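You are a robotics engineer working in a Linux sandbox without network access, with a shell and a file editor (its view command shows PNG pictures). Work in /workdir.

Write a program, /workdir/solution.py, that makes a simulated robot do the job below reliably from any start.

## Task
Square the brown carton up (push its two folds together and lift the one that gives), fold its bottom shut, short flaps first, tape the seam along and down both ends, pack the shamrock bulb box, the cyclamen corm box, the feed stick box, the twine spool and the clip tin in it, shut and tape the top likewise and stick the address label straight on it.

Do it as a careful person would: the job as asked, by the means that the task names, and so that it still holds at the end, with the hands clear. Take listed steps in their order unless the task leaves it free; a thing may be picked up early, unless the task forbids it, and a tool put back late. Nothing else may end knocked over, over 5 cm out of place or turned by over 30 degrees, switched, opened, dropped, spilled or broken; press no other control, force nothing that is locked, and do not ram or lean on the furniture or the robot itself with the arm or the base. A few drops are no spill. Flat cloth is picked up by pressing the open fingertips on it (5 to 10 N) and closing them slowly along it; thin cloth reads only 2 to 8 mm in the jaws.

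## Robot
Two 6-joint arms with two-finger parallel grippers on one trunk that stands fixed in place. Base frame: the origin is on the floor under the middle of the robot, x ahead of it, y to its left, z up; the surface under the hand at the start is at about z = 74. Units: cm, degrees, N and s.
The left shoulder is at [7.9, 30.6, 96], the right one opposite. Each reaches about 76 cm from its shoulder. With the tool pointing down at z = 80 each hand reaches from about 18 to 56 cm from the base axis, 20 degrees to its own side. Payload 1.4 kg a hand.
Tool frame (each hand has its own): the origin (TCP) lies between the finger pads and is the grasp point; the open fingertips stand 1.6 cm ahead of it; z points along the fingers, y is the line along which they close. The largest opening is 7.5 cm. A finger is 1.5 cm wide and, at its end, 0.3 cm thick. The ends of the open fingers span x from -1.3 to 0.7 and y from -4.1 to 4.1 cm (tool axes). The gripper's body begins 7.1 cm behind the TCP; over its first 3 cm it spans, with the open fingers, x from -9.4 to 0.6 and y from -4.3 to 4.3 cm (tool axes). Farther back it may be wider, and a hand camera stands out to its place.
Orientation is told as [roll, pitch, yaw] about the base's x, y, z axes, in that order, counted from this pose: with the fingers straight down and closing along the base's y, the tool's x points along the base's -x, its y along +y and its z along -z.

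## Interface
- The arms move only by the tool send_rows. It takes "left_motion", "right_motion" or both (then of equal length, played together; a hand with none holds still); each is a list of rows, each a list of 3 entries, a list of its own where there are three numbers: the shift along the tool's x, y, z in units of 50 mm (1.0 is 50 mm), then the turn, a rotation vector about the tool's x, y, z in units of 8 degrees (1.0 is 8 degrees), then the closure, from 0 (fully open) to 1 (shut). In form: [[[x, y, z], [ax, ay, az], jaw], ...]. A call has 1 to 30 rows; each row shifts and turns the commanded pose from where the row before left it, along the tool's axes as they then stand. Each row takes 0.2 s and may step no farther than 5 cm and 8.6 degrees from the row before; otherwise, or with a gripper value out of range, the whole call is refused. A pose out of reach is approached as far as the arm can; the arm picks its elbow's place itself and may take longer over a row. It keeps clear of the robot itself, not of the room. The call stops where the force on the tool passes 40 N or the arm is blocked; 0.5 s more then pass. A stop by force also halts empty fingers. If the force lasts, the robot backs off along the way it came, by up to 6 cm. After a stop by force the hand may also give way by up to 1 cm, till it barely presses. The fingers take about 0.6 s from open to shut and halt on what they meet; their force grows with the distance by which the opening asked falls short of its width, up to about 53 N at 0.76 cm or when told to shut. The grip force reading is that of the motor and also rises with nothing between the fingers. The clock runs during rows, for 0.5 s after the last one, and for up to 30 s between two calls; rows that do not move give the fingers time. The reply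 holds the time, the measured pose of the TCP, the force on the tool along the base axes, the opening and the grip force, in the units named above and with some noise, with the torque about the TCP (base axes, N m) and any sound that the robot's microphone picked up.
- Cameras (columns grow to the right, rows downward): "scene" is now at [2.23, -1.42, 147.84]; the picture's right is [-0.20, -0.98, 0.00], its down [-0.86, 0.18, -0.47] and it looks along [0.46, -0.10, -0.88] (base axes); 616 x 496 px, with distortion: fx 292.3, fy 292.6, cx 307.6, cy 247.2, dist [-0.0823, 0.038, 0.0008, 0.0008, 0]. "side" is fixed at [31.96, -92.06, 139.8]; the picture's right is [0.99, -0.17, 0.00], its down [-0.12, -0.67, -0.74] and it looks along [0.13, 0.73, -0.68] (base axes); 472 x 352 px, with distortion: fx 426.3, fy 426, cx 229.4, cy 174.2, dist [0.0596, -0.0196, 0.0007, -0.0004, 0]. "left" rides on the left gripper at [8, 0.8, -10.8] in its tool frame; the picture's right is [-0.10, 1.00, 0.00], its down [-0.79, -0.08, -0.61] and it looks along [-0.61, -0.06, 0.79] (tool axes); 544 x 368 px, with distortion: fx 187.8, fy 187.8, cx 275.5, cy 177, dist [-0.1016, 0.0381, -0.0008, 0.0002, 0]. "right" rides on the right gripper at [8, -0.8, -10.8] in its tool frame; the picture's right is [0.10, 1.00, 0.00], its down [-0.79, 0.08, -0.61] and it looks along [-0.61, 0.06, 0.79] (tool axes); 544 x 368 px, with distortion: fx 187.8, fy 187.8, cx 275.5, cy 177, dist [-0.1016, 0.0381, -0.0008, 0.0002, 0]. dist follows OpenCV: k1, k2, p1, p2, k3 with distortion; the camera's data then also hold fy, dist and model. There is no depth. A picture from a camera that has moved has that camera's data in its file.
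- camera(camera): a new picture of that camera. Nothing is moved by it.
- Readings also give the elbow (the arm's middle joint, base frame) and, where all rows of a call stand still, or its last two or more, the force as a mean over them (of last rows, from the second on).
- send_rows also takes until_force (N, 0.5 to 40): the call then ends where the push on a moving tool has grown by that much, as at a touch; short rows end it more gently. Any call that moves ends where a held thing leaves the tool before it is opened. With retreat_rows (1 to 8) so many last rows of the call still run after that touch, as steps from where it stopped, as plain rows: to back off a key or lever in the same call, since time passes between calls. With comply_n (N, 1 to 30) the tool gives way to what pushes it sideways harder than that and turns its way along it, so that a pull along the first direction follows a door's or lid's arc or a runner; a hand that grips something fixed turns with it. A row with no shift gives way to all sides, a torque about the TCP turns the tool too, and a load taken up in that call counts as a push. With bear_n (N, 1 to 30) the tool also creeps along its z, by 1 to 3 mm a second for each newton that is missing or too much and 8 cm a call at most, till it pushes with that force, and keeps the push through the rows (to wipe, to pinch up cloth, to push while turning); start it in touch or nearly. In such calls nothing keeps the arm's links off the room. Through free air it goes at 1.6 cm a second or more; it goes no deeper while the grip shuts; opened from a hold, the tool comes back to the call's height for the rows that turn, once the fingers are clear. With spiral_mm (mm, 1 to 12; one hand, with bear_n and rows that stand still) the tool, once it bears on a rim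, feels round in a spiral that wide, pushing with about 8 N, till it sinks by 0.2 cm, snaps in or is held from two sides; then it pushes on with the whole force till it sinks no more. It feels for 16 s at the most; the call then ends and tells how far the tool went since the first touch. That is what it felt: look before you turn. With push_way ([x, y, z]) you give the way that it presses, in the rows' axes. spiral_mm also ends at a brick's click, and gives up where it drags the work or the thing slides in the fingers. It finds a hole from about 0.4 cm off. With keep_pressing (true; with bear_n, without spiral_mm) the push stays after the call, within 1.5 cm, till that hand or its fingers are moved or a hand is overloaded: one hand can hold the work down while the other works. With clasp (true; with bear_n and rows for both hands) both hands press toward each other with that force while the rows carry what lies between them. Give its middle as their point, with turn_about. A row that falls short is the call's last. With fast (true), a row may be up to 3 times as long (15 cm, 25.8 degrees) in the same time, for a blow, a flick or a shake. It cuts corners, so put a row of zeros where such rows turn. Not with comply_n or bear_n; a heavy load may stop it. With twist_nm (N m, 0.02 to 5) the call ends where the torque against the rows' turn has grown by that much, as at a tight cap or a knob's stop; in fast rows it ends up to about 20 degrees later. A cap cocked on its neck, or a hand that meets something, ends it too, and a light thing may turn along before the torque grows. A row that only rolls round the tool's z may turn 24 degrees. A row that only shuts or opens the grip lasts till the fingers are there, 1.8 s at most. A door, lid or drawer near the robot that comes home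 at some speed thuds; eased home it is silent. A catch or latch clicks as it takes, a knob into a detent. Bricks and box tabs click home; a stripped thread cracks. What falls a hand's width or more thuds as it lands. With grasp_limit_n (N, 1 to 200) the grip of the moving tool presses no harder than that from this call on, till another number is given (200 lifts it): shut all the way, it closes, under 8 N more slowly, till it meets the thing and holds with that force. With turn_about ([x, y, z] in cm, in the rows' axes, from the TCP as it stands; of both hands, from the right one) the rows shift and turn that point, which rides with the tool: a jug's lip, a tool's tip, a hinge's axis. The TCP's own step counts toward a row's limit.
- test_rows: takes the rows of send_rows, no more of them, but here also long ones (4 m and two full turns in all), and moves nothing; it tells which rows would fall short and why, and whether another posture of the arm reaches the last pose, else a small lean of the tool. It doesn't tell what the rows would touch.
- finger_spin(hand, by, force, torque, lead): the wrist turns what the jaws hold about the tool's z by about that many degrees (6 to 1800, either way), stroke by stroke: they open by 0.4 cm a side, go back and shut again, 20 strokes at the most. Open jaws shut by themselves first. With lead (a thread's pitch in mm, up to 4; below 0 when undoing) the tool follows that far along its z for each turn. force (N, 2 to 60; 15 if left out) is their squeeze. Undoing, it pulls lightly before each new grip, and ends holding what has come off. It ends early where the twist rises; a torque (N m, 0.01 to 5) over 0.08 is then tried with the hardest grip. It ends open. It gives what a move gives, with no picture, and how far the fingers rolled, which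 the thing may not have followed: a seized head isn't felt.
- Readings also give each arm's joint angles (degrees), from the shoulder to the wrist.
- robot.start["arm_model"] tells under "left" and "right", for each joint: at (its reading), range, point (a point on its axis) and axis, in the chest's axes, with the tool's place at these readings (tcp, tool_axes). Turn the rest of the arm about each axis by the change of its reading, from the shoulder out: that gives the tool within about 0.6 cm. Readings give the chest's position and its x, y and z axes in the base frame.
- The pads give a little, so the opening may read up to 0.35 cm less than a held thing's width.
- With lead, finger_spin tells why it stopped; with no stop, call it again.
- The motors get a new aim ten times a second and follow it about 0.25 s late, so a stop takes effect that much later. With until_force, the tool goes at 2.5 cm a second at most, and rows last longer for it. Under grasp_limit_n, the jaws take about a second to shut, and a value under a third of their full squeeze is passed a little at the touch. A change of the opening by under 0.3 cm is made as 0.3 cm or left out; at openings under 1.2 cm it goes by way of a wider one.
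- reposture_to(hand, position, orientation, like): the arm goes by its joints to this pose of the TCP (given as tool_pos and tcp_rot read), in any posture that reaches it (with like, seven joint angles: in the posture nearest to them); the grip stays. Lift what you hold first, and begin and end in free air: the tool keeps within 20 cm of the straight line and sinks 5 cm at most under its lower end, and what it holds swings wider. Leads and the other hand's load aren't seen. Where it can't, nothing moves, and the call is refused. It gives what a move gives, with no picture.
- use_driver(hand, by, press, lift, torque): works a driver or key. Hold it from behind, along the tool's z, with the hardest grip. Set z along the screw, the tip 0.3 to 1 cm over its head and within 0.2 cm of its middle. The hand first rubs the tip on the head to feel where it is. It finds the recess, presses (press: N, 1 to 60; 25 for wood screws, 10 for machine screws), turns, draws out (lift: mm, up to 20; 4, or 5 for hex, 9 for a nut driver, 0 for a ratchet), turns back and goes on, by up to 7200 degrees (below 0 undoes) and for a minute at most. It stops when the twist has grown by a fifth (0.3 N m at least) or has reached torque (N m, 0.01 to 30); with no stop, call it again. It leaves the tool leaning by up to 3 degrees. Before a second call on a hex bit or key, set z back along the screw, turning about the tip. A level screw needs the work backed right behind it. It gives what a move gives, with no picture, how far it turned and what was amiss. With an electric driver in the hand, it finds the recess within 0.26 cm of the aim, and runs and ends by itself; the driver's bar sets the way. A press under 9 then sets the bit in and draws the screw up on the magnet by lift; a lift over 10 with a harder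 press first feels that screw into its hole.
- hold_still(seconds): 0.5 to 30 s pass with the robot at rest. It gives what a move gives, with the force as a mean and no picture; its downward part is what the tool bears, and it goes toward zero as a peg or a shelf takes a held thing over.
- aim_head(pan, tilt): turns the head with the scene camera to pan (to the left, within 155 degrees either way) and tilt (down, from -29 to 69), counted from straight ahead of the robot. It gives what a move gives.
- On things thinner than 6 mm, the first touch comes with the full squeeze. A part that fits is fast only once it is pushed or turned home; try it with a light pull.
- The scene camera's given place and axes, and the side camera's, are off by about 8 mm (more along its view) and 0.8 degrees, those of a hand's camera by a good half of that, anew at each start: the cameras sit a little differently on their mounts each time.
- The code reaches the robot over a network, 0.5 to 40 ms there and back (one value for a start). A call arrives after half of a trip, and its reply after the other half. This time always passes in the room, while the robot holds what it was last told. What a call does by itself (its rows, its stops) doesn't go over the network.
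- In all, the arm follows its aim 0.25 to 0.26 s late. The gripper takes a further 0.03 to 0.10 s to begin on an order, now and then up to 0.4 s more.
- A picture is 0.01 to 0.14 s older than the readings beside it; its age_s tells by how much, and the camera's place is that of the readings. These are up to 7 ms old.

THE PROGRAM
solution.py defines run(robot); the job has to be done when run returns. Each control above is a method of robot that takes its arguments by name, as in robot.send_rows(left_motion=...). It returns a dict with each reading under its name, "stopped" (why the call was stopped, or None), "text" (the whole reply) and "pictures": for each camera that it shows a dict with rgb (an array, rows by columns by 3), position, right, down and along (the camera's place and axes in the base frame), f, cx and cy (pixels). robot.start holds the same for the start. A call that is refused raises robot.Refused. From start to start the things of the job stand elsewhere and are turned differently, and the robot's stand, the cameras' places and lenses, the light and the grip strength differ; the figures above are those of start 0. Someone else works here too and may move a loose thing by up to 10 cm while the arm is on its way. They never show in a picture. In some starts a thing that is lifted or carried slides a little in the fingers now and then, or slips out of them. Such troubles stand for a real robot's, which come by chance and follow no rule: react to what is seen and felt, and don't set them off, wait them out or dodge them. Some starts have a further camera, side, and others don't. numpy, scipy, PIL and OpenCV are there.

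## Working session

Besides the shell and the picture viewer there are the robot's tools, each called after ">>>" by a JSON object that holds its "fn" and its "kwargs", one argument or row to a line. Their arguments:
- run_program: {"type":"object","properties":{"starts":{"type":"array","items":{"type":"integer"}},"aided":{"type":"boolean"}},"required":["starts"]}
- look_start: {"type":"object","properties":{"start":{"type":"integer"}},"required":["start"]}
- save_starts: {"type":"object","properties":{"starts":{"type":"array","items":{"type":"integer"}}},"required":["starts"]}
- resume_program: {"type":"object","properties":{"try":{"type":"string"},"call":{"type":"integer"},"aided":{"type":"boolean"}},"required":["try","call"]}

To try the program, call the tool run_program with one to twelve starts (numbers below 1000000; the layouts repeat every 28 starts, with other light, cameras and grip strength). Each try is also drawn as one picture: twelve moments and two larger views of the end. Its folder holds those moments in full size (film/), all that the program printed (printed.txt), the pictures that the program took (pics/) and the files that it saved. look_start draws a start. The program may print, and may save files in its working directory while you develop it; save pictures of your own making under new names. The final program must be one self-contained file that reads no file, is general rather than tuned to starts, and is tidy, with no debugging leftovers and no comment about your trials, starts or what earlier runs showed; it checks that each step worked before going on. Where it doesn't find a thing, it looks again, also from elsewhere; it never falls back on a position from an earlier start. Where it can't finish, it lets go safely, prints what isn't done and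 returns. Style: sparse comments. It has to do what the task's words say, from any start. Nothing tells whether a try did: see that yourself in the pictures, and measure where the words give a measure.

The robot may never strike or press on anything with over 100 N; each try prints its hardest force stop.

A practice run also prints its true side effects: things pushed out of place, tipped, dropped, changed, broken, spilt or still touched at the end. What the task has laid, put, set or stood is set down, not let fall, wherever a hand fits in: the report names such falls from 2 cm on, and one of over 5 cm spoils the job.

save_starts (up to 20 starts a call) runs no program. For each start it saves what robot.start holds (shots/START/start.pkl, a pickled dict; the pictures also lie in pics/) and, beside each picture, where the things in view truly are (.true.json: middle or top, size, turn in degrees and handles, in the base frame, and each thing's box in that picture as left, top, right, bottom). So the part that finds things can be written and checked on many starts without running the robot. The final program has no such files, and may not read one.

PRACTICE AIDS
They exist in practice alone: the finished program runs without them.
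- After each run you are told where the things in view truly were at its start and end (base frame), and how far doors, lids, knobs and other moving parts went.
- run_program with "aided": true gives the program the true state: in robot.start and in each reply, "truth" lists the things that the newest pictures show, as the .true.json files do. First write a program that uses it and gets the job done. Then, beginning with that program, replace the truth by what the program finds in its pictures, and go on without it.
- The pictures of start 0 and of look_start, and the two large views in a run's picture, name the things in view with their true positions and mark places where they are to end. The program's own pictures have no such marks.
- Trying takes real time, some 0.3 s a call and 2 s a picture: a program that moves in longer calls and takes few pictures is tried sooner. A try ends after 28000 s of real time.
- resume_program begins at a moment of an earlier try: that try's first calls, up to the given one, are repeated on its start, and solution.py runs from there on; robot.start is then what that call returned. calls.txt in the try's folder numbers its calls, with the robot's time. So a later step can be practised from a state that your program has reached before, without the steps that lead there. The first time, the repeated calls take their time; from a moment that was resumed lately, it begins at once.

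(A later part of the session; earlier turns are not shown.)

```bash
cd /workdir; cat src/b_rig.py src/c_shape.py src/d_plan.py
```

```text
class Failed(Exception):
    pass


# Ranges of log(green / red), log(green / blue) and log brightness, counted from the table's colour.
COLOURS = {
    "table": ((-0.12, 0.11), (-0.15, 0.15), (-1.6, 0.45)),
    "green": ((0.12, 1.0), (-0.08, 0.7), (-2.0, 0.6)),
    "pink": ((-1.5, -0.38), (-1.2, -0.27), (-1.5, 1.0)),
    "blue": ((-0.14, 0.8), (-1.3, -0.32), (-2.0, 0.8)),
    "yellow": ((-0.4, -0.1), (0.25, 2.0), (-1.2, 0.9)),
    "tan": ((-0.58, -0.3), (0.0, 0.36), (-1.0, 0.7)),
    "white": ((-0.36, -0.12), (-0.34, -0.03), (0.15, 1.2)),
    "grey": ((-0.36, -0.05), (-0.5, -0.14), (-3.0, 1.2)),
    "card": ((-0.62, -0.24), (-0.08, 0.42), (-1.3, 0.6)),
    "tape": ((-1.2, -0.45), (0.42, 2.0), (-1.6, 0.5)),
    "red": ((-3.0, -0.85), (-0.6, 0.3), (-2.0, 0.5)),
    "warm": ((-3.0, -0.4), (-0.7, 2.0), (-2.0, 1.0)),
}


class Camera:
    def __init__(self, data):
        self.rgb = np.ascontiguousarray(data["rgb"])
        self.pos = np.array(data["position"], float)
        axes = np.column_stack([data["right"], data["down"], data["along"]])
        self.R = Rotation.from_matrix(axes).as_matrix()
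        self.K = np.array([[data["f"], 0, data["cx"]], [0, data.get("fy", data["f"]), data["cy"]], [0, 0, 1]])
        self.dist = np.array(data.get("dist", np.zeros(5)), float)
        self.smooth = cv2.GaussianBlur(self.rgb.astype(np.float32), (0, 0), 0.7) + 4
        red, green, blue = cv2.split(np.log(self.smooth))
        tone = np.dstack([green - red, green - blue, (red + green + blue) / 3])
        table = tone[(np.abs(tone[..., 0] - 0.23) < 0.13) & (np.abs(tone[..., 1] - 0.22) < 0.12) & (tone[..., 2] > 4)]
        self.tone = tone - (np.median(table, 0) if len(table) > 3000 else (0.23, 0.21, 4.9))

    def mask(self, *colours):
        return np.any([self.printed() if name == "print" else cv2.inRange(self.tone, *zip(*COLOURS[name])) for name in colours], 0)

    def printed(self):
        """Fine white print on green, which blurs to the table's colour."""
        light, table = self.tone[..., 2], self.mask("table")
        grain = cv2.GaussianBlur(np.abs(light - cv2.medianBlur(light, 5)), (0, 0), 1.5)
        return table & (light > -0.25) & (grain > 0.012 + 1.5 * np.median(grain[table]))

    def project(self, points):
        c = (np.asarray(points, float) - self.pos) @ self.R
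        depth = np.maximum(c[..., 2], 1e-3)
        x, y = np.clip(c[..., 0] / depth, -4, 4), np.clip(c[..., 1] / depth, -4, 4)
        k1, k2, p1, p2, k3 = self.dist
        r2 = x * x + y * y
        k = np.polyval([k3, k2, k1, 1], np.minimum(r2, 4))
        u = x * k + 2 * p1 * x * y + p2 * (r2 + 2 * x * x)
        v = y * k + p1 * (r2 + 2 * y * y) + 2 * p2 * x * y
        return np.stack([u * self.K[0, 0] + self.K[0, 2], v * self.K[1, 1] + self.K[1, 2]], -1)

    def rays(self, pixels):
        px = np.asarray(pixels, float)
        stop = (cv2.TERM_CRITERIA_COUNT, 20, 0)
        xy = cv2.undistortPointsIter(px.reshape(-1, 1, 2), self.K, self.dist, None, None, stop).reshape(px.shape)
        return np.concatenate([xy, np.ones(px.shape[:-1] + (1,))], -1) @ self.R.T

    def on_plane(self, pixels, point, normal=Z):
        if np.ndim(point) == 0:
            point = Z * point
        d = self.rays(pixels)
        return self.pos + d * (((point - self.pos) @ normal) / (d @ normal))[..., None]

    def cast(self, points, z):
        """Where the points appear on a level plane."""
        d = points - self.pos
        return self.pos + d * ((z - self.pos[2]) / np.minimum(d[..., 2:], -0.5))


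GIVE = np.degrees(1 / vec(80, 80, 80, 10, 10, 10))
NO_PUSH = (np.zeros(3), np.zeros(3))


class Arm:
    """One arm's errors (joint zeros, base shift, camera mount) and the load that bends it."""

    def __init__(self, hand):
        self.hand = hand
        self.errors = np.zeros(15)
        self.weight = NO_PUSH

    def true_pose(self, p, R, errors=None):
        errors = self.errors if errors is None else errors
        _, _, p, R = chain(self.hand, solve_arm(self.hand, p, R)[0] + errors[:6])
        return p + errors[6:9], R

    def joints(self, p, R):
        return solve_arm(self.hand, p - self.errors[6:9], R)[0]

    def command(self, p, R, push):
        """The pose to ask for so that the tool comes to p, R, pushing with (force, point in the tool)."""
        q = self.joints(p, R)
        torque = np.zeros(6)
        for force, point in (self.weight, (-push[0], push[1])):
            torque += joint_torques(self.hand, q, p - self.errors[6:9] + R @ point, force)
        return chain(self.hand, q - self.errors[:6] - GIVE * torque)[2:]

    def reach(self, p, R, push=NO_PUSH):
        """How many degrees the nearest joint stays from its limit."""
        plain = margin(self.hand, p - self.errors[6:9], R)
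        return plain if plain < -5 else min(plain + 6, margin(self.hand, *self.command(p, R, push)))


class Rig:
    """Turns way points in true coordinates into rows."""

    def __init__(self, robot):
        self.robot = robot
        self.last = robot.start
        self.arms = {h: Arm(h) for h in HANDS}
        self.head_error = np.zeros(6)
        self.heard = ""
        self.cmd = {h: self.reading(h) for h in HANDS}
        self.rests = dict.fromkeys(HANDS, np.inf)
        self.goal = {}
        for h in HANDS:
            self.sync(h, 0.0)

    def sync(self, hand, jaw=None):
        self.goal[hand] = [*self.pose(hand), self.goal[hand][2] if jaw is None else jaw, NO_PUSH]

    def settle(self, hand):
        """After a call that was cut short the robot's aim is known only roughly; rests in free air tell it better."""
        if not self.arms[hand].weight[0].any():
            self.rests[hand] += 1
            (p0, R0), (p, R) = self.cmd[hand], self.reading(hand)
            self.cmd[hand] = p0 + (p - p0) / self.rests[hand], R0 @ from_rotvec(rotvec(R0.T @ R) / self.rests[hand])

    def reading(self, hand):
        return np.array(self.last[hand + "_tool_pos"], float), rpy(*self.last[hand + "_tcp_rot"])

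    def pose(self, hand):
        return self.arms[hand].true_pose(*self.reading(hand))

    def opening(self, hand):
        return self.last[hand + "_opening"]

    def force(self, hand):
        return np.array(self.last.get(hand + "_mean force", self.last[hand + "_ft_force"]), float)

    def look(self, name):
        cam = Camera(self.robot.camera(camera=name)["pictures"][name])
        cam.name, cam.given = name, (cam.pos, cam.R)
        if name in HANDS:
            cam.reading, cam.opening = self.reading(name), self.opening(name)
        return self.place(cam)

    def place(self, cam, errors=None):
        pos, R = cam.given
        if cam.name in HANDS:
            errors = self.arms[cam.name].errors if errors is None else errors
            p0, R0 = cam.reading
            p1, R1 = self.arms[cam.name].true_pose(p0, R0, errors)
            cam.pos = p1 + R1 @ (R0.T @ (pos - p0) + errors[12:])
            cam.R = R1 @ from_rotvec(errors[9:12]) @ R0.T @ R
        elif cam.name == "scene":
            errors = self.head_error if errors is None else errors
            cam.pos, cam.R = pos + R @ errors[3:], R @ from_rotvec(errors[:3])
        return cam

    def wait(self, seconds):
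        self.last = self.robot.hold_still(seconds=seconds)

    def head(self, pan, tilt):
        self.last = self.robot.aim_head(pan=float(pan), tilt=float(tilt))

    def follow(self, paths, step=3.0, spin=7.0, **options):
        """paths: for each hand a list of (position, axes, jaw, push); None keeps the value before."""
        now = {h: self.goal[h] for h in paths}
        tracks = {h: [] for h in paths}
        for i in range(max(map(len, paths.values()))):
            goal, count = {}, 1
            for h, path in paths.items():
                given = (tuple(path[i]) if i < len(path) else ()) + (None,) * 4
                goal[h] = [now[h][k] if given[k] is None else given[k] for k in range(4)]
                far = max(np.linalg.norm(goal[h][0] - now[h][0]), np.linalg.norm(goal[h][0] - now[h][0] + 0.4 * (goal[h][3][0] - now[h][3][0]))) / step
                round_ = np.linalg.norm(rotvec(now[h][1].T @ goal[h][1])) / spin
                count = max(count, int(np.ceil(max(far, round_) - 1e-6)))
            for h in paths:
                (p0, R0, _, f0), (p1, R1, jaw, f1) = now[h], goal[h]
                twist = rotvec(R0.T @ R1)
                for s in np.arange(1, count + 1) / count:
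                    push = (f0[0] + (f1[0] - f0[0]) * s, f1[1] if f1[0].any() else f0[1])
                    tracks[h].append([p0 + (p1 - p0) * s, R0 @ from_rotvec(twist * s), jaw, push])
                now[h] = goal[h]
        return self.play(tracks, options)

    def play(self, tracks, options):
        """Gives False where the arms were stopped, or fell well short of a pose."""
        rows, stations = {h: [] for h in tracks}, []
        at = {h: self.cmd[h] for h in tracks}
        length = len(next(iter(tracks.values())))
        for i in range(length):
            to = {h: reachable(h, *self.arms[h].command(t[i][0], t[i][1], t[i][3]), t[i][3][1]) for h, t in tracks.items()}
            shift, twist = {h: to[h][0] - at[h][0] for h in tracks}, {h: rotvec(at[h][1].T @ to[h][1]) for h in tracks}
            count = int(max(max(np.linalg.norm(shift[h]) / 4.9, np.linalg.norm(twist[h]) / 8.4) for h in tracks)) + 1
            for _ in range(count):
                for h, (p, R) in at.items():
                    rows[h].append([(R.T @ shift[h] / count / 5).tolist(), (twist[h] / count / 8).tolist(), float(tracks[h][i][2])])
                at = {h: (p + shift[h] / count, R @ from_rotvec(twist[h] / count)) for h, (p, R) in at.items()}
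                stations.append((i, at))
            at = to
        chunk = int(np.ceil(len(stations) / np.ceil(len(stations) / 30)))
        for i in range(0, len(stations), chunk):
            self.last = self.robot.send_rows(**{h + "_motion": r[i:i + chunk] for h, r in rows.items()}, **options)
            self.heard += self.last.get("heard", "")
            if self.last["stopped"] or "out of reach" in self.last["text"]:
                short = re.search(r"row (\d+): [^;]*; short by ([\d.]+) cm and ([\d.]+) degrees", self.last["text"])
                row, far, askew = map(float, short.groups()) if short and not self.last["stopped"] else (1, np.inf, np.inf)
                done, asked = stations[i + int(row) - 1]
                for h in HANDS if self.last["stopped"] else tracks:
                    p, R = self.reading(h)
                    pressing = h in asked and np.linalg.norm(asked[h][0] - p) > far + 0.7
                    self.cmd[h], self.rests[h] = asked[h] if pressing else (p, R), 0
                for h in tracks:
                    self.sync(h, rows[h][i:i + chunk][-1][2])
                if far > 2.5 or askew > 10:
                    return False
                return self.play({h: t[done + 1:] for h, t in tracks.items()}, options) if done + 1 < length else self.arrive(tracks)
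        self.cmd.update(at)
        return self.arrive(tracks)

    def arrive(self, tracks):
        self.goal.update({h: track[-1] for h, track in tracks.items()})
        return True

    def move(self, hand, p=None, R=None, jaw=None, push=None, **options):
        return self.follow({hand: [(p, R, jaw, push)]}, **options)


def edge_points(corners, closed=False, step=1.0):
    corners = np.array(list(corners) + [corners[0]] * closed, float)
    return np.vstack([np.linspace(a, b, int(np.linalg.norm(b - a) / step) + 2) for a, b in zip(corners, corners[1:])])


@lru_cache(64)
def hand_points(opening):
    """Points on the fingers, and on the rest of the hand, in the tool's frame."""
    fingers, body = [], []
    for side in (-1, 1):
        for inner in (0, 1):
            outline = [(0.7, 2.8, -6), (0.7, 2.8, -4.7), (0.7, 0.3, 1.6), (-0.6, 0.3, 1.6), (-3, 1.2, -1.2), (-6.5, 2.4, -4), (-9.4, 2.8, -5.3)]
            fingers.append(edge_points([(x, side * (opening / 2 + y * (1 - inner)), z) for x, y, z in outline], True))
    for z in (-6, -8.4):
        body.append(edge_points([(0.6, 4.5, z), (-9.4, 4.5, z), (-9.4, -4.5, z), (0.6, -4.5, z)], True, 1.5))
    ring = np.radians(np.arange(0, 360, 45))
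    for z in (-10.5, -13, -16, -19):
        body.append(np.column_stack([2.9 * np.cos(ring) - HAND_SIDE, 2.9 * np.sin(ring), z + 0 * ring]))
    body.append(edge_points([(-1.5, 0, -12.2), (8, 0, -12.2)]))
    for y in (-1.9, 1.9):
        body.append([(7.3, y, -12), (8.9, y, -10.4), (10.5, y, -12), (8.9, y, -13.6)])
    return np.vstack(fingers), np.vstack(body)


def arm_balls(hand, q):
    """Middles and radii of balls that cover the arm from the elbow to the wrist."""
    points, axes = chain(hand, q)[:2]
    along = (points[3] - points[2]) / FORE
    crook = points[2] + along * 4.5 + cross(along, axes[2]) * 4.8
    middles = np.vstack([np.linspace(points[1], points[2], 5), np.linspace(crook, points[3], 6), points[4], points[4] + axes[4] * 4.5])
    return middles, vec(4.5, 4.5, 4.5, 4.5, 5.5, 5.3, 4.2, 3.7, 3.5, 3.5, 4, 3.3, 3.3)


class Box:
    def __init__(self, middle, axes, size, name=""):
        self.middle, self.axes, self.half, self.name = np.array(middle, float), axes, np.array(size, float) / 2, name

    def distance(self, points):
        d = np.abs((points - self.middle) @ self.axes) - self.half
        return np.linalg.norm(np.maximum(d, 0), axis=-1) + np.minimum(d.max(-1), 0)

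    def corners(self):
        signs = np.array([(i, j, k) for i in (-1, 1) for j in (-1, 1) for k in (-1, 1)])
        return self.middle + (signs * self.half) @ self.axes.T


TIP, FRONT = vec(0, 0, 1.6), vec(0.7, 0, 1.6)
PLATFORM = Box((0, 0, 76), np.eye(3), (32, 100, 20))
MAST = Box((0, 0, 115), np.eye(3), (8, 8, 70))
LOWEST = vec(-115, -80, 27, -80, -79, -109)
HIGHEST = vec(115, 108, 166, 80, 79, 109)


class Room:
    """What the arms have to keep clear of, and free paths among it."""

    def __init__(self, rig):
        self.rig = rig
        self.boxes = {}
        self.held = {h: np.zeros((0, 3)) for h in HANDS}
        self.rng = np.random.default_rng(0)

    def forget(self, name):
        self.boxes = {key: box for key, box in self.boxes.items() if not key.startswith(name)}

    def checker(self, hand, opening, skip=(), extra=(), other=None):
        """A function that gives, for true joint angles, the arm's points and their gaps."""
        name = HANDS[hand == "left"]
        own = np.vstack([*hand_points(opening), self.held[hand]])
        boxes = [b for key, b in self.boxes.items() if not key.startswith(tuple(skip))] + [PLATFORM, MAST, *extra]
        axes = np.hstack([b.axes for b in boxes])
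        middles = np.hstack([b.middle @ b.axes for b in boxes])
        halves = np.hstack([b.half for b in boxes])
        balls, radii = shoulder(hand) - np.outer([2, 8], Z), vec(5, 5)
        for p, R, jaw, *_ in [self.rig.goal[name]] if other is None else other:
            arm, thick = arm_balls(name, self.rig.arms[name].joints(p, R))
            rest = np.vstack([np.vstack(hand_points(7.5 * (1 - jaw)))[::3], self.held[name]]) @ R.T + p
            balls, radii = np.vstack([balls, arm, rest]), np.r_[radii, thick + 3, np.full(len(rest), 1.5)]
        shift = self.rig.arms[hand].errors[6:9]

        def gaps(q):
            p, R = chain(hand, q)[2:]
            arm, thick = arm_balls(hand, q)
            points = np.vstack([arm[5:], own @ R.T + p]) + shift
            thick = np.r_[thick[5:], np.zeros(len(own))]
            d = (np.abs(points @ axes - middles) - halves).reshape(len(points), -1, 3)
            d = np.sqrt((np.maximum(d, 0) ** 2).sum(-1)) + np.minimum(d.max(-1), 0)
            return points, np.minimum(d.min(1), (cdist(points, balls) - radii).min(1)) - thick
        return gaps

    def gap(self, hand, p, R, opening=7.5, **more):
        return self.checker(hand, opening, **more)(self.rig.arms[hand].joints(p, R))[1].min()

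    def ease(self, hand, tip, R, point=TIP, opening=0.0, stiff=(1, 1, 1), near=None, wanted=2.0, play=90, slack=7, dip=90, **more):
        """Turns the hand about its working point, as little as reach and clearance ask. Gives p, R and a cost."""
        gaps, arm = self.checker(hand, opening, **more), self.rig.arms[hand]
        ends = point + np.outer([-0.5, 0.5], Y) * opening

        def faults(v):
            axes = R @ from_rotvec(v)
            p = tip - axes @ point
            q, spare = solve_arm(hand, p - arm.errors[6:9], axes)[:2]
            points, d = gaps(q)
            away = cdist(points, ends @ axes.T + p).min(1)
            short = np.maximum(np.minimum(wanted, 0.3 * (away - 2.5)) - d, 0) * (away > 1.5)
            asked = q - arm.errors[:6]
            limits = np.maximum(np.r_[LOWEST + slack - asked, asked - HIGHEST + slack, 8 - spare, -57 * (axes[2, 2] + sin(dip))], 0)
            smooth = 0 * v if near is None else rotvec(near.T @ axes) * 0.06
            return np.r_[v * stiff * 0.05, max(np.hypot(*v[:2]) - play, 0) * 0.5, smooth, limits * 0.5, 2.5 * short.max(), 0.5 * np.linalg.norm(short)]

        first = np.zeros(3) if near is None else rotvec(R.T @ near) * (np.array(stiff) < 5)
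        fit = least_squares(lambda u: faults(u - 1000), first + 1000, diff_step=3e-4, x_scale=10, max_nfev=15, ftol=3e-3)
        R = R @ from_rotvec(fit.x - 1000)
        return tip - R @ point, R, fit.cost

    def stroke(self, hand, tips, choices, scenes=None, others=None, after=None, **more):
        """Poses along a working point's path, from the best of several nominal orientations (one, or one a step)."""
        best = (np.inf,)
        for rank, choice in enumerate(choices):
            poses, parts, near = [], [], after
            for i, tip in enumerate(tips):
                here = dict(more, **({"extra": scenes[i]} if scenes else {}), **({"other": [others[i]]} if others else {}))
                p, near, part = self.ease(hand, tip, choice if np.ndim(choice) == 2 else choice[i], near=near, **here)
                poses.append((p, near))
                parts.append(part)
                cost = (sum(parts) / len(tips) + max(parts)) / 2
                if cost + 0.1 * rank > best[0]:
                    break
            else:
                best = (cost + 0.1 * rank, cost, poses)
        self.cost = best[1]
        return best[2]

    def path(self, hand, q0, q1, gap, wanted):
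        """Joint angles along a way that keeps the wanted gap, or as much of it as the two ends allow."""
        zero = self.rig.arms[hand].errors[:6]
        low, high = np.minimum(LOWEST + zero, np.minimum(q0, q1)), np.maximum(HIGHEST + zero, np.maximum(q0, q1))
        weight = vec(1, 1, 0.8, 0.45, 0.35, 0.3)
        ends = [(q, min(wanted, gap(q)) - 0.25) for q in (q0, q1)]

        def length(a, b):
            return np.linalg.norm((a - b) * weight, axis=-1)

        def free(a, b):
            count = int(length(a, b) / 1.5) + 2
            for i in self.rng.permutation(count):
                q = a + (b - a) * i / (count - 1)
                if gap(q) < min([wanted] + [g + 0.06 * wanted * length(q, e) for e, g in ends]):
                    return False
            return True

        route = [q0, q1] if free(q0, q1) else None
        trees = [[[q0]], [[q1]]]
        for attempt in range(1200):
            if route:
                break
            tree, other = trees[attempt % 2], trees[1 - attempt % 2]
            target = np.clip(q0 + (q1 - q0) * self.rng.random(6) + self.rng.normal(size=6) * (8 + attempt / 15) / weight, low, high)
            near = min(tree, key=lambda branch: length(branch[-1], target))
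            target = near[-1] + (target - near[-1]) * min(1, self.rng.uniform(4, 30) / (length(near[-1], target) + 1e-9))
            if free(near[-1], target):
                tree.append(near + [target])
                near = min(other, key=lambda branch: length(branch[-1], target))
                if free(target, near[-1]):
                    route = (tree[-1] + near[::-1])[::1 - 2 * (attempt % 2)]
        if not route and wanted > 0.7:
            return self.path(hand, q0, q1, gap, wanted / 2)
        if not route:
            raise Failed(f"no free way for the {hand} arm")
        for _ in range(40 if len(route) > 2 else 0):
            if len(route) > 2:
                i, j = np.sort(self.rng.choice(len(route) - 1, 2, replace=False))
                a, b = (route[k] + (route[k + 1] - route[k]) * self.rng.random() for k in (i, j))
                if free(a, b):
                    route = route[:i + 1] + [a, b] + route[j + 1:]
        along = np.r_[0, np.cumsum([max(length(a, b), np.abs(a - b).max() * 0.5) + 1e-9 for a, b in zip(route, route[1:])])]
        stations = np.linspace(0, along[-1], int(along[-1] / 3) + 2)[1:]
        return np.column_stack([np.interp(stations, along, column) for column in np.array(route).T])

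    def travel(self, hand, p, R, jaw=None, wanted=3.0, **more):
        rig, arm = self.rig, self.rig.arms[hand]
        jaw = rig.goal[hand][2] if jaw is None else jaw
        near, R = reachable(hand, p - arm.errors[6:9], R)
        if np.linalg.norm(near + arm.errors[6:9] - p) > 2:
            raise Failed(f"the {hand} arm does not reach {np.round(p)}")
        p = near + arm.errors[6:9]
        gaps = self.checker(hand, max(rig.opening(hand), 7.5 * (1 - jaw)), **more)
        route = self.path(hand, arm.joints(*rig.goal[hand][:2]), arm.joints(p, R), lambda q: gaps(q)[1].min(), wanted)
        poses = [chain(hand, q)[2:] for q in route]
        arrived = rig.follow({hand: [(at + arm.errors[6:9], axes, jaw, NO_PUSH) for at, axes in poses]}, step=4.8, spin=8.3)
        if arrived:
            rig.settle(hand)
        return arrived
```

```bash
cd /workdir; cat src/h_square.py src/i_fold.py
```

```text
def jaw_for(opening):
    return float(np.clip(1 - opening / 7.5, 0, 1))


def pressed(poses, jaw, forces, point=TIP):
    forces = np.broadcast_to(forces, (len(poses), 3))
    return [(p, R, jaw, (force, point)) for (p, R), force in zip(poses, forces)]


def spun(z, x, angles=(0, -50, 50, -100, 100)):
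    return [aim(z, turn(z, a) @ x) for a in angles]


def swept_zones(poses, opening):
    """The ground that a hand passes over at the height of the items."""
    points = np.vstack([np.vstack(hand_points(opening)) @ R.T + p for p, R in poses])
    low = np.float32(points[points[:, 2] < TABLE + 4.3, :2])
    return [Box(vec(*middle, TABLE), turn(Z, yaw), (*size, 60)) for middle, size, yaw in [cv2.minAreaRect(low)]] if len(low) else []


def moved(a, b):
    return np.linalg.norm(a.middle - b.middle) + 0.2 * np.linalg.norm(rotvec(a.axes.T @ b.axes)) + 0.15 * abs(a.shear - b.shear)


# The tube's angle, its shift to the right, the push along the right wall and across it, and the right hand's lean.
CRACKING = [(2, 0, 21, 0), (9, 0, 21, 2), (15, 0, 17, 3.5), (26, 0, 12, 3.5), (36, 0, 10, 3), (47, 0, 9, 3), (58, 0, 8, 3), (69, 0, 7, 3)]
RAISING = [(0, 0, 7, 2, 10), (26, 0, 10, 3.5, 10), (36, 0, 9, 3, 10), (47, 0, 8, 3, 7), (60, 0, 7, 3, 0), (75, 0, 8, 3, -10), (90, 0, 8, 3, -23),
           (90, 0.2, 7, 3, -23), (90, 9, 7, 3, -23), (105, 9, 10, 2.5, -35), (120, 9, 7, 2.5, -42), (138, 9, 4, 2.5, -46)]
SQUARE, AJAR = 8, 7
CLASP = 4.8


class Tube:
    """The carton's states on the way through some steps, a centimetre left of where it lies."""

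    def __init__(self, flat, steps):
        self.ex, self.ey = ex, ey = flat.axes[:, 0], flat.axes[:, 2]
        angles = [max(step[0], flat.shear) for step in steps]
        feet = [vec(*flat.wall(0)[0][:2], TABLE) + ex * (step[1] * (flat.shear < 50) - 1) for step in steps]
        self.states = [lying_carton(foot, ex, angle) for foot, angle in zip(feet, angles)]
        self.scenes = [state.panels() for state in self.states]
        self.left = [foot - ey * 3 - ex * 12.6 + Z * (2.5 if step[1] else 0.1) for foot, step in zip(feet, steps)]
        self.right = [foot - ey * 3 + ex * 12 + self.way(angle) * 17 + Z * CARD for foot, angle in zip(feet, angles)]
        self.pushes = [self.way(angle + 90) * step[3] - self.way(angle) * step[2] for angle, step in zip(angles, steps)]
        self.braces = [ex * (3 + step[1] / 3) if step[1] else ex * (-push @ ex - 1) - Z * 4 for push, step in zip(self.pushes, steps)]

    def way(self, angle):
        return self.ex * cos(angle) + Z * sin(angle)

    def leaning(self, side, swing, lean, flip=1):
        d = turn(Z, side * swing) @ self.ex * side
        return aim(d * sin(lean) - Z * cos(lean), -cross(Z, d) * side * flip)


class Squarer(Eyes):
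    cracks = 0

    def bracing(self, flat, **more):
        """The left fingertip's path at the left fold, and how hard the hand is put to it."""
        room, tube = self.room, Tube(flat, RAISING[:SQUARE + 1])
        choices = [tube.leaning(1, 0, 35, -1)] + [tube.leaning(1, swing, 35 + swing / 8) for swing in (0, 25, 50, 65)]
        poses = room.stroke("left", tube.left[:2], choices, tube.scenes, stiff=(20, 20, 20), wanted=1.5, other=(), **more)
        cost = room.cost
        poses += room.stroke("left", tube.left[2:], [poses[-1][1]], tube.scenes[2:], after=poses[-1][1], other=(), **more)
        return pressed(poses, 1, tube.braces), max(cost, room.cost / 1.5)

    def cracking(self, flat, **more):
        """The right fingertip's corner in the right fold."""
        tube, corner = Tube(flat, CRACKING), vec(0.7, 0.3, 1.6)
        choices = [tube.leaning(-1, *pair) for pair in ((60, 47), (40, 44), (20, 42))]
        tips, scenes = [tube.right[0] + tube.ex * 3] + tube.right, tube.scenes[:1] + tube.scenes
        poses = self.room.stroke("right", tips, choices, scenes, point=corner, stiff=(10, 10, 10), wanted=1.5, other=(), **more)
        return pressed(poses[1:], 1, tube.pushes, corner), self.room.cost

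    def raising(self, flat, **more):
        """The right fingers' flank on the right fold, leaning over it more and more."""
        tube = Tube(flat, RAISING)
        axes = [aim(-tube.way(90 - step[4]) + tube.ey * 0.15, -tube.ey) for step in RAISING]
        flank = vec(0, -0.8 * np.sign(axes[0][:, 1] @ tube.ex), 0.4)
        tips = [tip + Z * 0.3 for tip in tube.right]
        poses = self.room.stroke("right", tips, [axes], tube.scenes, point=flank, stiff=(6, 0.7, 6), other=(), **more)
        return pressed(poses, 1, tube.pushes, flank), 2 * self.room.cost

    def squaring_cost(self, flat, bound=np.inf):
        cost = 0
        for plan, weight in ((self.bracing, 1.7), (self.cracking, 1), (self.raising, 1)):
            if cost < bound:
                cost = max(cost, weight * plan(flat, skip=("item",))[1])
        return cost

    def opening_place(self, bearable):
        """The flat carton as it lies or, if the hands lack room there, slid to the nearest place where they have it."""
        flat = self.carton
        best = (0 if flat.shear > AJAR else self.squaring_cost(flat), flat)
        if best[0] < bearable:
            return flat
        foot, way = flat.wall(0)[0], bearing(flat.axes[:, 0])
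        fixed = [box for key, box in self.room.boxes.items() if not key.startswith(("table", "item"))]
        shifts = product((0, -4, -8, -12, 4), (0, -4, 4), (0, -88 - way, -98 - way))
        for dx, dy, yaw in sorted(shifts, key=lambda d: np.hypot(*d[:2]) + 0.15 * abs(d[2]))[1:]:
            half, there = (lying_carton(foot + vec(dx, dy, 0) * s, heading(way + yaw * s), 2) for s in (0.5, 1))
            points = np.vstack([edge_points(box.corners()[[0, 2, 6, 4]], True, 2) for box in half.panels() + there.panels()])
            if there.middle[0] > self.table[0] + 8 and points[:, 0].min() > 18 and min(box.distance(points).min() for box in fixed) > 1.2:
                best = min(best, (self.squaring_cost(there, best[0]), there), key=lambda option: option[0])
                if best[0] < 2.5:
                    break
        return best[1]

    def slide(self, there):
        """Drags the flat carton under the fingertips of both hands."""
        flat, paths = self.carton, {}
        bent = Box(PLATFORM.middle, PLATFORM.axes, PLATFORM.half * 2 + 7)
        for hand, s in zip(HANDS, (-2, 21)):
            tips = [c.wall(0)[0] + c.axes[:, 0] * s + c.axes[:, 2] * 3 + Z for c in (flat, there)]
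            out = heading(bearing(tips[0] - shoulder(hand)))
            choices = [R for lean in (10, 28) for R in spun(out * sin(lean) - Z * cos(lean), -out, (0, 60, -60))]
            start, end = self.room.stroke(hand, tips, choices, [[bent]] * 2, stiff=(2, 2, 0.3), play=8, skip=("table",), other=())
            way = tips[1] - tips[0]
            pull = way / max(np.linalg.norm(way), 3) * 3 - Z * 9
            paths[hand] = [start, (*start, 1, (-Z * 9, TIP)), (*start, 1, (pull, TIP)), end, (), (*end, 1, (-Z * 9, TIP)), (*end, 1, NO_PUSH)]
            self.go(hand, start[0] + Z * 4, start[1], 1)
        if moved(flat, self.see_carton()) < 2:
            self.must(paths, step=0.7, spin=2.5)
            self.must({hand: [(path[-1][0] + Z * 6,)] for hand, path in paths.items()})
            self.see_carton(there, reach=8)

    def square(self):
        """Pushes the folds together and lifts the right one, then folds the tube well past square, so that it stays open."""
        flat = self.carton
        ex, ajar = flat.axes[:, 0], flat.shear > AJAR
        left, right = self.bracing(flat)[0], (self.raising if ajar else self.cracking)(flat)[0]
        self.go("left", left[0][0] + Z * 6, left[0][1], 1)
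        self.go("right", right[0][0] + ex * 3 + Z * 6, right[0][1], 1)
        if moved(flat, self.see_carton()) > 0.8:
            return
        self.must({"left": [(left[0][0] + Z,)]}, step=1.5)
        self.must({"left": [(*left[0][:3], (-Z * 3, TIP))]}, step=0.3)
        if not ajar:
            self.crack(flat, left[0], right, (0.5, 0.62, 0.38)[self.cracks % 3])
            self.cracks += 1
            there = Tube(flat, CRACKING).states[2]
            seen = self.see_tube(there, (18, 6))
            if seen.shear <= AJAR or np.linalg.norm((seen.wall(0)[0] - there.wall(0)[0]) @ there.axes * (1, 1, 0.5)) > 1.8:
                self.must({"left": [(None, None, 1, NO_PUSH), (left[0][0] + Z * 6,)]}, step=0.8)
                return
            flat = lying_carton(flat.wall(0)[0], ex, seen.shear)
            right = self.raising(flat)[0]
            self.go("right", right[0][0] + ex * 3 + Z * 3, right[0][1], 1, 1.5)
        self.raise_tube(flat, left, right)
        self.see_tube(self.carton, (88, 58, 28))

    def crack(self, flat, left, right, hover):
        """A flat tube opens only if the right fingertip meets its fold between the two layers, so that height is felt from the table."""
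        rig, tube = self.rig, Tube(flat, CRACKING)
        p, R, _, (_, corner) = right[0]
        ex = tube.ex
        left = pressed([left[:2]] * len(right), 1, tube.braces)
        self.must({"right": [(p + ex * 3 + Z * 0.5,)]}, step=1.5)
        self.must({"right": [(p + ex * 3 - Z * 0.5, R, 1, (-Z * 3, corner))]}, step=0.3)
        level = rig.pose("right")[0][2] + hover
        p = vec(*p[:2], level)
        for gap in (3, 2.6, 2.2, 1.8):
            self.must({"right": [(p + ex * gap, R, 1, NO_PUSH)]}, step=0.3)
            p[2] += 0.7 * (level - rig.pose("right")[0][2])
        self.must({"right": [(p, R, 1, (-ex * 4, corner))]}, step=0.3)
        light = (None, None, None, (ex * 3 - Z * 4, TIP))
        if (p - rig.pose("right")[0]) @ ex < 1.3:
            self.must({"left": [light, left[0]], "right": [(p, R, 1, (-ex * 7, corner)), (p, R, 1, right[0][3])]}, step=0.6)
            self.must({"left": left[1:], "right": right[1:]}, step=0.6)
            self.must({"left": [light], "right": [pose[:3] + (NO_PUSH,) for pose in right[:2:-1]]}, step=1)
            p, R = right[3][:2]
        self.must({"right": [(p + ex * 4, R, 1, NO_PUSH)]}, step=0.8)

    def raise_tube(self, flat, left, right):
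        tube = Tube(flat, RAISING)
        p, R, _, (_, flank) = right[0]
        ex = tube.ex
        self.must({"right": [(p + ex * 2.5, R)]}, step=1.2)
        self.must({"right": [(p, R, 1, (-ex * 3, flank))]}, step=0.4)
        self.must({"left": left, "right": right[:len(left)]}, step=0.6)
        p, R = left[-1][:2]
        self.must({"left": [(p - ex * 2 + Z, R, 1, NO_PUSH), (p - ex * 3 + Z * 4,)]})
        self.carton = tube.states[SQUARE]
        self.rest("left")
        self.must({"right": right[SQUARE + 1:]}, step=0.6)
        self.rig.wait(2)
        p, R = right[SQUARE][:2]
        self.must({"right": right[-2:SQUARE - 1:-1] + [(p, R, 1, NO_PUSH)]}, step=0.8)
        self.must({"right": [(p + tube.way(30) * 5,), (p + tube.way(30) * 9 + Z * 3,)]}, step=0.6)

    def clasp_plan(self, place, way, roll, lift):
        """The shut right fingertips on one end wall, and on the other the open left ones, which turn the carton and keep it square.
        Fingers hold on a wall only while they are nearly level. Gives the carton's states, the hands' poses, the left opening and a cost."""
        room, carton = self.room, self.carton
        start = bearing(carton.axes[:, 0])
        square = 92 + np.clip(0.5 * (90 - carton.shear), -6, 6) if carton.limp else 90.0
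        states = [carton] * 2
        for s in np.linspace(0, 1, 7):
            state = carton.but(shear=carton.shear + (square - carton.shear) * min(2 * s, 1)).rolled(roll * s)
            states.append(state.at(carton.middle + (vec(*place, 0) - carton.middle) * s, start + wrap(way - start) * s).on_table(lift))
        states += [states[-1].on_table(-0.2), states[-1].on_table()]
        ups = np.sign(np.round(carton.axes[2] + states[-1].axes[2]))
        scenes, frames = [c.panels() for c in states], [c.frame() for c in states]
        low = carton.stance == UPRIGHT and not roll
        away = np.r_[1, np.zeros(len(states) - 2), 1]
        tips = {h: [c.wall(i)[0] - c.wall(i)[1] * 4.5 * ups[1] + c.axes[:, 2] * (1.5 + low) * ups[2] + c.wall(i)[2] * (CARD / 2 + 3 * off) + Z * 2.5 * off
                    for c, off in zip(states, away)] for h, i in zip(HANDS, (3, 1))}
        if low:
            choices = [[aim(ex * cos(30) - Z * sin(30), ey * side) for ex, ey, _ in frames] for side in (-1, 1)]
            left = room.stroke("left", tips["left"], choices, scenes, stiff=(3, 1, 1), play=8, other=())
        else:
            sides = [side for side in (Z, -Z, Y, -Y)[:2 if carton.limp else 4] if max(c.axes[2] @ side for c in states) < 0.3]
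            choices = [[aim(-c.wall(3)[2], c.axes @ side) for c in states] for side in sides]
            left = room.stroke("left", tips["left"], choices, scenes, opening=CLASP, stiff=(30, 0.8, 30), play=15 if roll else 30, slack=2, dip=9, other=())
        cost = room.cost
        for rises, more in (((22, 10), dict(play=10, dip=10)), ((40, 65, 90), dict(play=30))):
            choices = [[aim(-ex, Z * sin(a) - ey * cos(a)) @ turn(Y, -27) for ex, ey, _ in frames] for a in rises]
            right = room.stroke("right", tips["right"], choices, scenes, point=FRONT, stiff=(3, 0.8, 1), slack=0, other=(), **more)
            if roll or room.cost < 8:
                break
        return states, {"left": left, "right": right}, CLASP * (not low), cost + room.cost

    def carry(self, place, way, roll=0, lift=1.2):
        """Takes the carton between both hands, rolls it about its seam and sets it down at a place, with the seam a given way."""
        rig = self.rig
        for _ in range(5):
            states, poses, opening, _ = self.clasp_plan(place, way, roll, lift)
            if self.clear(self.zones + swept_zones(poses["left"], opening), 0.8):
                continue
            squeeze = np.array([c.axes[:, 0] for c in states[1:-1]]) * (8.5 if roll else 7 if opening else 13)
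            paths = {"left": pressed(poses["left"][1:-1], jaw_for(opening), squeeze), "right": pressed(poses["right"][1:-1], 1, -squeeze)}
            for h in HANDS:
                self.go(h, *poses[h][0], paths[h][0][2])
            if moved(self.carton, self.see_carton()) < 1:
                break
        else:
            raise Failed("the carton does not stay where it is")
        self.must({h: [paths[h][0][:3]] for h in HANDS}, step=0.7)
        self.must({h: [(None, None, None, (paths[h][0][3][0] * k / 5, TIP)) for k in range(1, 6)] for h in HANDS})
        for first, last in ((1, 4), (4, 6), (6, 8)):
            self.must({h: paths[h][first:last] for h in HANDS}, step=1.0, spin=4)
            tips = [p + R @ TIP for p, R in map(rig.pose, HANDS)]
            if (tips[1] - tips[0]) @ states[last].axes[:, 0] < LONG - 3:
                print("The carton has slipped from the hands.")
                break
        else:
            self.must({h: paths[h][-1:] for h in HANDS}, step=0.5)
            last = len(states) - 1
        self.must({h: [(None, None, None, (rig.goal[h][3][0] * k / 4, TIP)) for k in (3, 2, 1, 0)] for h in HANDS})
        out = {h: states[last].axes[:, 0] * side for h, side in zip(HANDS, (-1, 1))}
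        self.must({h: [(rig.goal[h][0] + out[h] * 1.5,), (rig.goal[h][0] + out[h] * 3 + Z * 2.5,)] for h in HANDS}, step=0.8)
        ends = (states[-1], states[0]) if roll else states[-1:]
        self.see_carton(*(c.but(shear=90.0).at(states[last].middle, bearing(states[last].axes[:, 0])) for c in ends))

    def bring(self, place, way, within=2.0):
        """Shifts the carton to a place; it is lifted only while it stands on open flaps."""
        for slack in (0, 1.5, 2.5, 3.5):
            if moved(self.carton, self.carton.at(place, way)) < within + slack and abs(self.carton.shear - 90) < 4 + slack:
                return
            self.carry(place, way, 0, 1.2 * (self.carton.stance == BOTTOM_UP))
        raise Failed("the carton did not come to its place")


HEEL = vec(-5, 0, -1.85)
SOFT_GRIP, FULL_GRIP, PIN = 12, 200, 17


class Folder(Squarer):
    def flap_stroke(self, hand, i, angles, choices, offset=0.0, radius=6.7, force=(3, 0), **more):
        carton = self.carton
        flaps = [carton.flap(carton.upper, i, a) for a in angles]
        tips = [hinge + way * r + out * 0.4 + offset for (hinge, _, way, out), r in zip(flaps, np.broadcast_to(radius, len(flaps)))]
        poses = self.room.stroke(hand, tips, choices, [carton.folded({i: a}).panels() for a in angles], **more)
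        return pressed(poses, 1, [force[1] * way - force[0] * out for _, _, way, out in flaps])

    def approach(self, hand, pose, offset, wanted=2.5):
        self.go(hand, pose[0] + offset, pose[1], pose[2], wanted)

    def fold_short(self, peak):
        carton, angles = self.carton, np.linspace(0, peak, 10)
        paths = {}
        for hand, i in zip(HANDS, (3, 1)):
            out = carton.wall(i)[2]
            ways = [out * cos(a) - carton.frame()[1] * sin(a) for a in (0, 25, 45)]
            choices = [[aim(-way * sin(lean) - Z * cos(lean), way) for lean in np.interp(angles, (0, 135), (55, 12))] for way in ways]
            paths[hand] = self.flap_stroke(hand, i, angles, choices, other=())
            self.approach(hand, paths[hand][0], out * 3)
        self.must(paths, step=0.8)
        self.must({h: [p[:3] + (NO_PUSH,) for p in path[:1:-1]] for h, path in paths.items()}, step=1.2)
        self.see_carton(carton.folded({1: peak * 0.55, 3: peak * 0.55}))

    def pinch_poses(self, carton, i, angles, **more):
        """The left hand on the left edge of a long flap, rolling with it."""
        ex = carton.frame()[0]
        flaps = [carton.flap(carton.upper, i, a) for a in angles]
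        tips = [hinge + way * 7 - ex * 10.8 for hinge, _, way, _ in flaps]
        choices = [[aim(ex * cos(dip) - way * sin(dip), -way) for _, _, way, _ in flaps] for dip in (10, 25, 0)]
        scenes = [carton.panels(without=[(carton.upper, i)])] * len(angles)
        poses = self.room.stroke("left", tips, choices, scenes, point=np.zeros(3), opening=0.4, stiff=(40, 4, 40), **more)
        return pressed(poses, 1, -Z * 2)

    def take_flap(self, i, pose):
        """A flap that is missed is taken to be bent farther."""
        p, R = pose[:2]
        self.approach("left", (p, R, 0.3), -R[:, 2] * 6, 2)
        if moved(self.carton, self.see_carton()) > 1:
            raise Failed("the carton has moved")
        self.must({"left": [(p,)]}, step=1)
        self.must({"left": [(p, R, 1)]}, grasp_limit_n=FULL_GRIP)
        if not 0.12 < self.rig.opening("left") < 0.6:
            self.carton = self.carton.folded({i: (self.carton.flaps[self.carton.upper, i] + 22) % 66})
            raise Failed("the long flap was not gripped")

    def leave_flap(self, pose, jaw):
        p, R = pose[:2]
        out = self.room.ease("left", p - R[:, 2] * 4.5, R, 0 * Z, stiff=(1, 1, 5), wanted=3, play=14, other=())[:2]
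        self.must({"left": [(p, R, jaw, NO_PUSH)]})
        self.must({"left": [(p - R[:, 2] * 1.5, out[1]), out]}, step=1, spin=4)

    def fold_near(self):
        """The right hand's fingers bar the short flaps until the near long one lies over them."""
        carton = self.carton
        ex, ey, top = carton.frame()
        near = carton.sides()[0]
        flat = carton.folded({1: 90, 3: 90})
        R = aim(-ex * sin(37) - Z * cos(37), Z)
        bar = (top + ey * 2.2 - Z * 0.8 - R @ HEEL, R, 1, (-Z * 4, HEEL))
        above = self.room.ease("right", top + ey * 2.5 + Z * 10 + ex * 4, R, HEEL, other=(), extra=flat.panels())[:2] + (1, NO_PUSH)
        path = self.pinch_poses(flat, near, np.maximum((0, 14, 28, 42, 55, 66, 76), carton.flaps[carton.upper, near]), other=())
        self.take_flap(near, path[0])
        self.approach("right", above, 0, 2)
        self.must({"right": [(bar[0] + Z * 4, R), bar]}, step=0.8)
        self.must({"left": path[:4]}, step=0.7, spin=4)
        self.must({"right": [(bar[0] + Z, R, 1, NO_PUSH), (bar[0] + Z * 4,), above, (above[0] + ex * 8 - ey * 4,)]}, step=1.2)
        self.must({"left": path[4:] + [pose[:3] + (NO_PUSH,) for pose in path[:2:-1]]}, step=0.8, spin=4)
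        self.leave_flap(path[3], 0.6)
        self.see_carton(flat.folded({near: 33}))

    def holding(self):
        """The open left hand's way over the near flap, until it has a fingertip on each."""
        ex, ey, _ = self.carton.frame()
        choices = [aim(ex * sin(a) - Z * cos(a), -Z) for a in (40, 25)] + [aim(ex * sin(45) - Z * cos(45), Z)]
        path = self.flap_stroke("left", self.carton.sides()[0], (12, 30, 50, 65, 80, 92), choices, ey * 4.1 - ex * 8.7, np.linspace(6.8, 4, 6), (5, 2),
                                opening=7.5, stiff=(20, 0.5, 20), other=())
        return [(p, R, 0, push) for p, R, _, push in path]

    def hold_shut(self):
        """The left hand bends the far flap down and the right one pins it; then the open left hand takes the near one along and holds both."""
        rig, carton = self.rig, self.carton
        ex = carton.frame()[0]
        far = carton.sides()[1]
        path = self.pinch_poses(carton, far, np.linspace(carton.flaps[carton.upper, far], 77, 6), other=())
        right = self.flap_stroke("right", far, (77, 92), spun(-ex * 0.8 - Z, -cross(Z, ex)), ex * 5, 6.2, stiff=(0.6, 0.6, 0.4), other=self.holding()[:3])
        self.take_flap(far, path[0])
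        self.must({"left": path}, step=0.7, spin=4)
        self.carton = carton.folded({far: 77})
        self.approach("right", right[0], Z * 4, 2)
        self.must({"right": [right[0][:3], (None, None, 1, (-Z * 5, TIP))]}, step=0.6)
        self.leave_flap(path[-1], 0.83)
        self.must({"right": [right[1][:3], (None, None, 1, (-Z * PIN - cross(Z, ex), TIP))]}, step=0.6)
        if moved(carton, self.see_carton(carton.folded({far: 90}))) > 3:
            raise Failed("the carton slid away under the far flap")
        carton = self.carton
        ex, ey, _ = carton.frame()
        left = self.holding()
        self.approach("left", left[0], Z * 1.5 - ex * 5, 1.5)
        self.must({"left": [left[0][:3]] + left[1:] + [(None, None, 0, (ex + ey * 1.5 - Z * 12, TIP)), ()]}, step=0.6)
        p = right[-1][0]
        self.must({"right": [(p, None, 1, NO_PUSH), (p + Z * 7 + ex * 4,)]}, step=1.2)
        self.bear_down(left[-1])
        self.see_carton(carton.folded({0: 90, 1: 90, 2: 90, 3: 90}))
        if moved(carton, self.carton) > 2 or abs(rig.pose("left")[0][2] - rig.goal["left"][0][2]) > 1.2:
            raise Failed("the flaps are not held shut")

    def bear_down(self, pose):
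        """Only steep fingers get a hold on the card. They push toward the carton's middle, or it would tip."""
        ex = self.carton.frame()[0]
        p, R = self.rig.pose("left")
        tip = vec(*(p + R @ TIP)[:2], (pose[0] + pose[1] @ TIP)[2])
        steep = aim(ex * sin(28) - Z * cos(28), pose[1][:, 0])
        self.must({"left": [(tip - steep @ TIP, steep, 0, (ex * 3.5 - Z * PIN, TIP))]}, step=0.6, spin=3)
```

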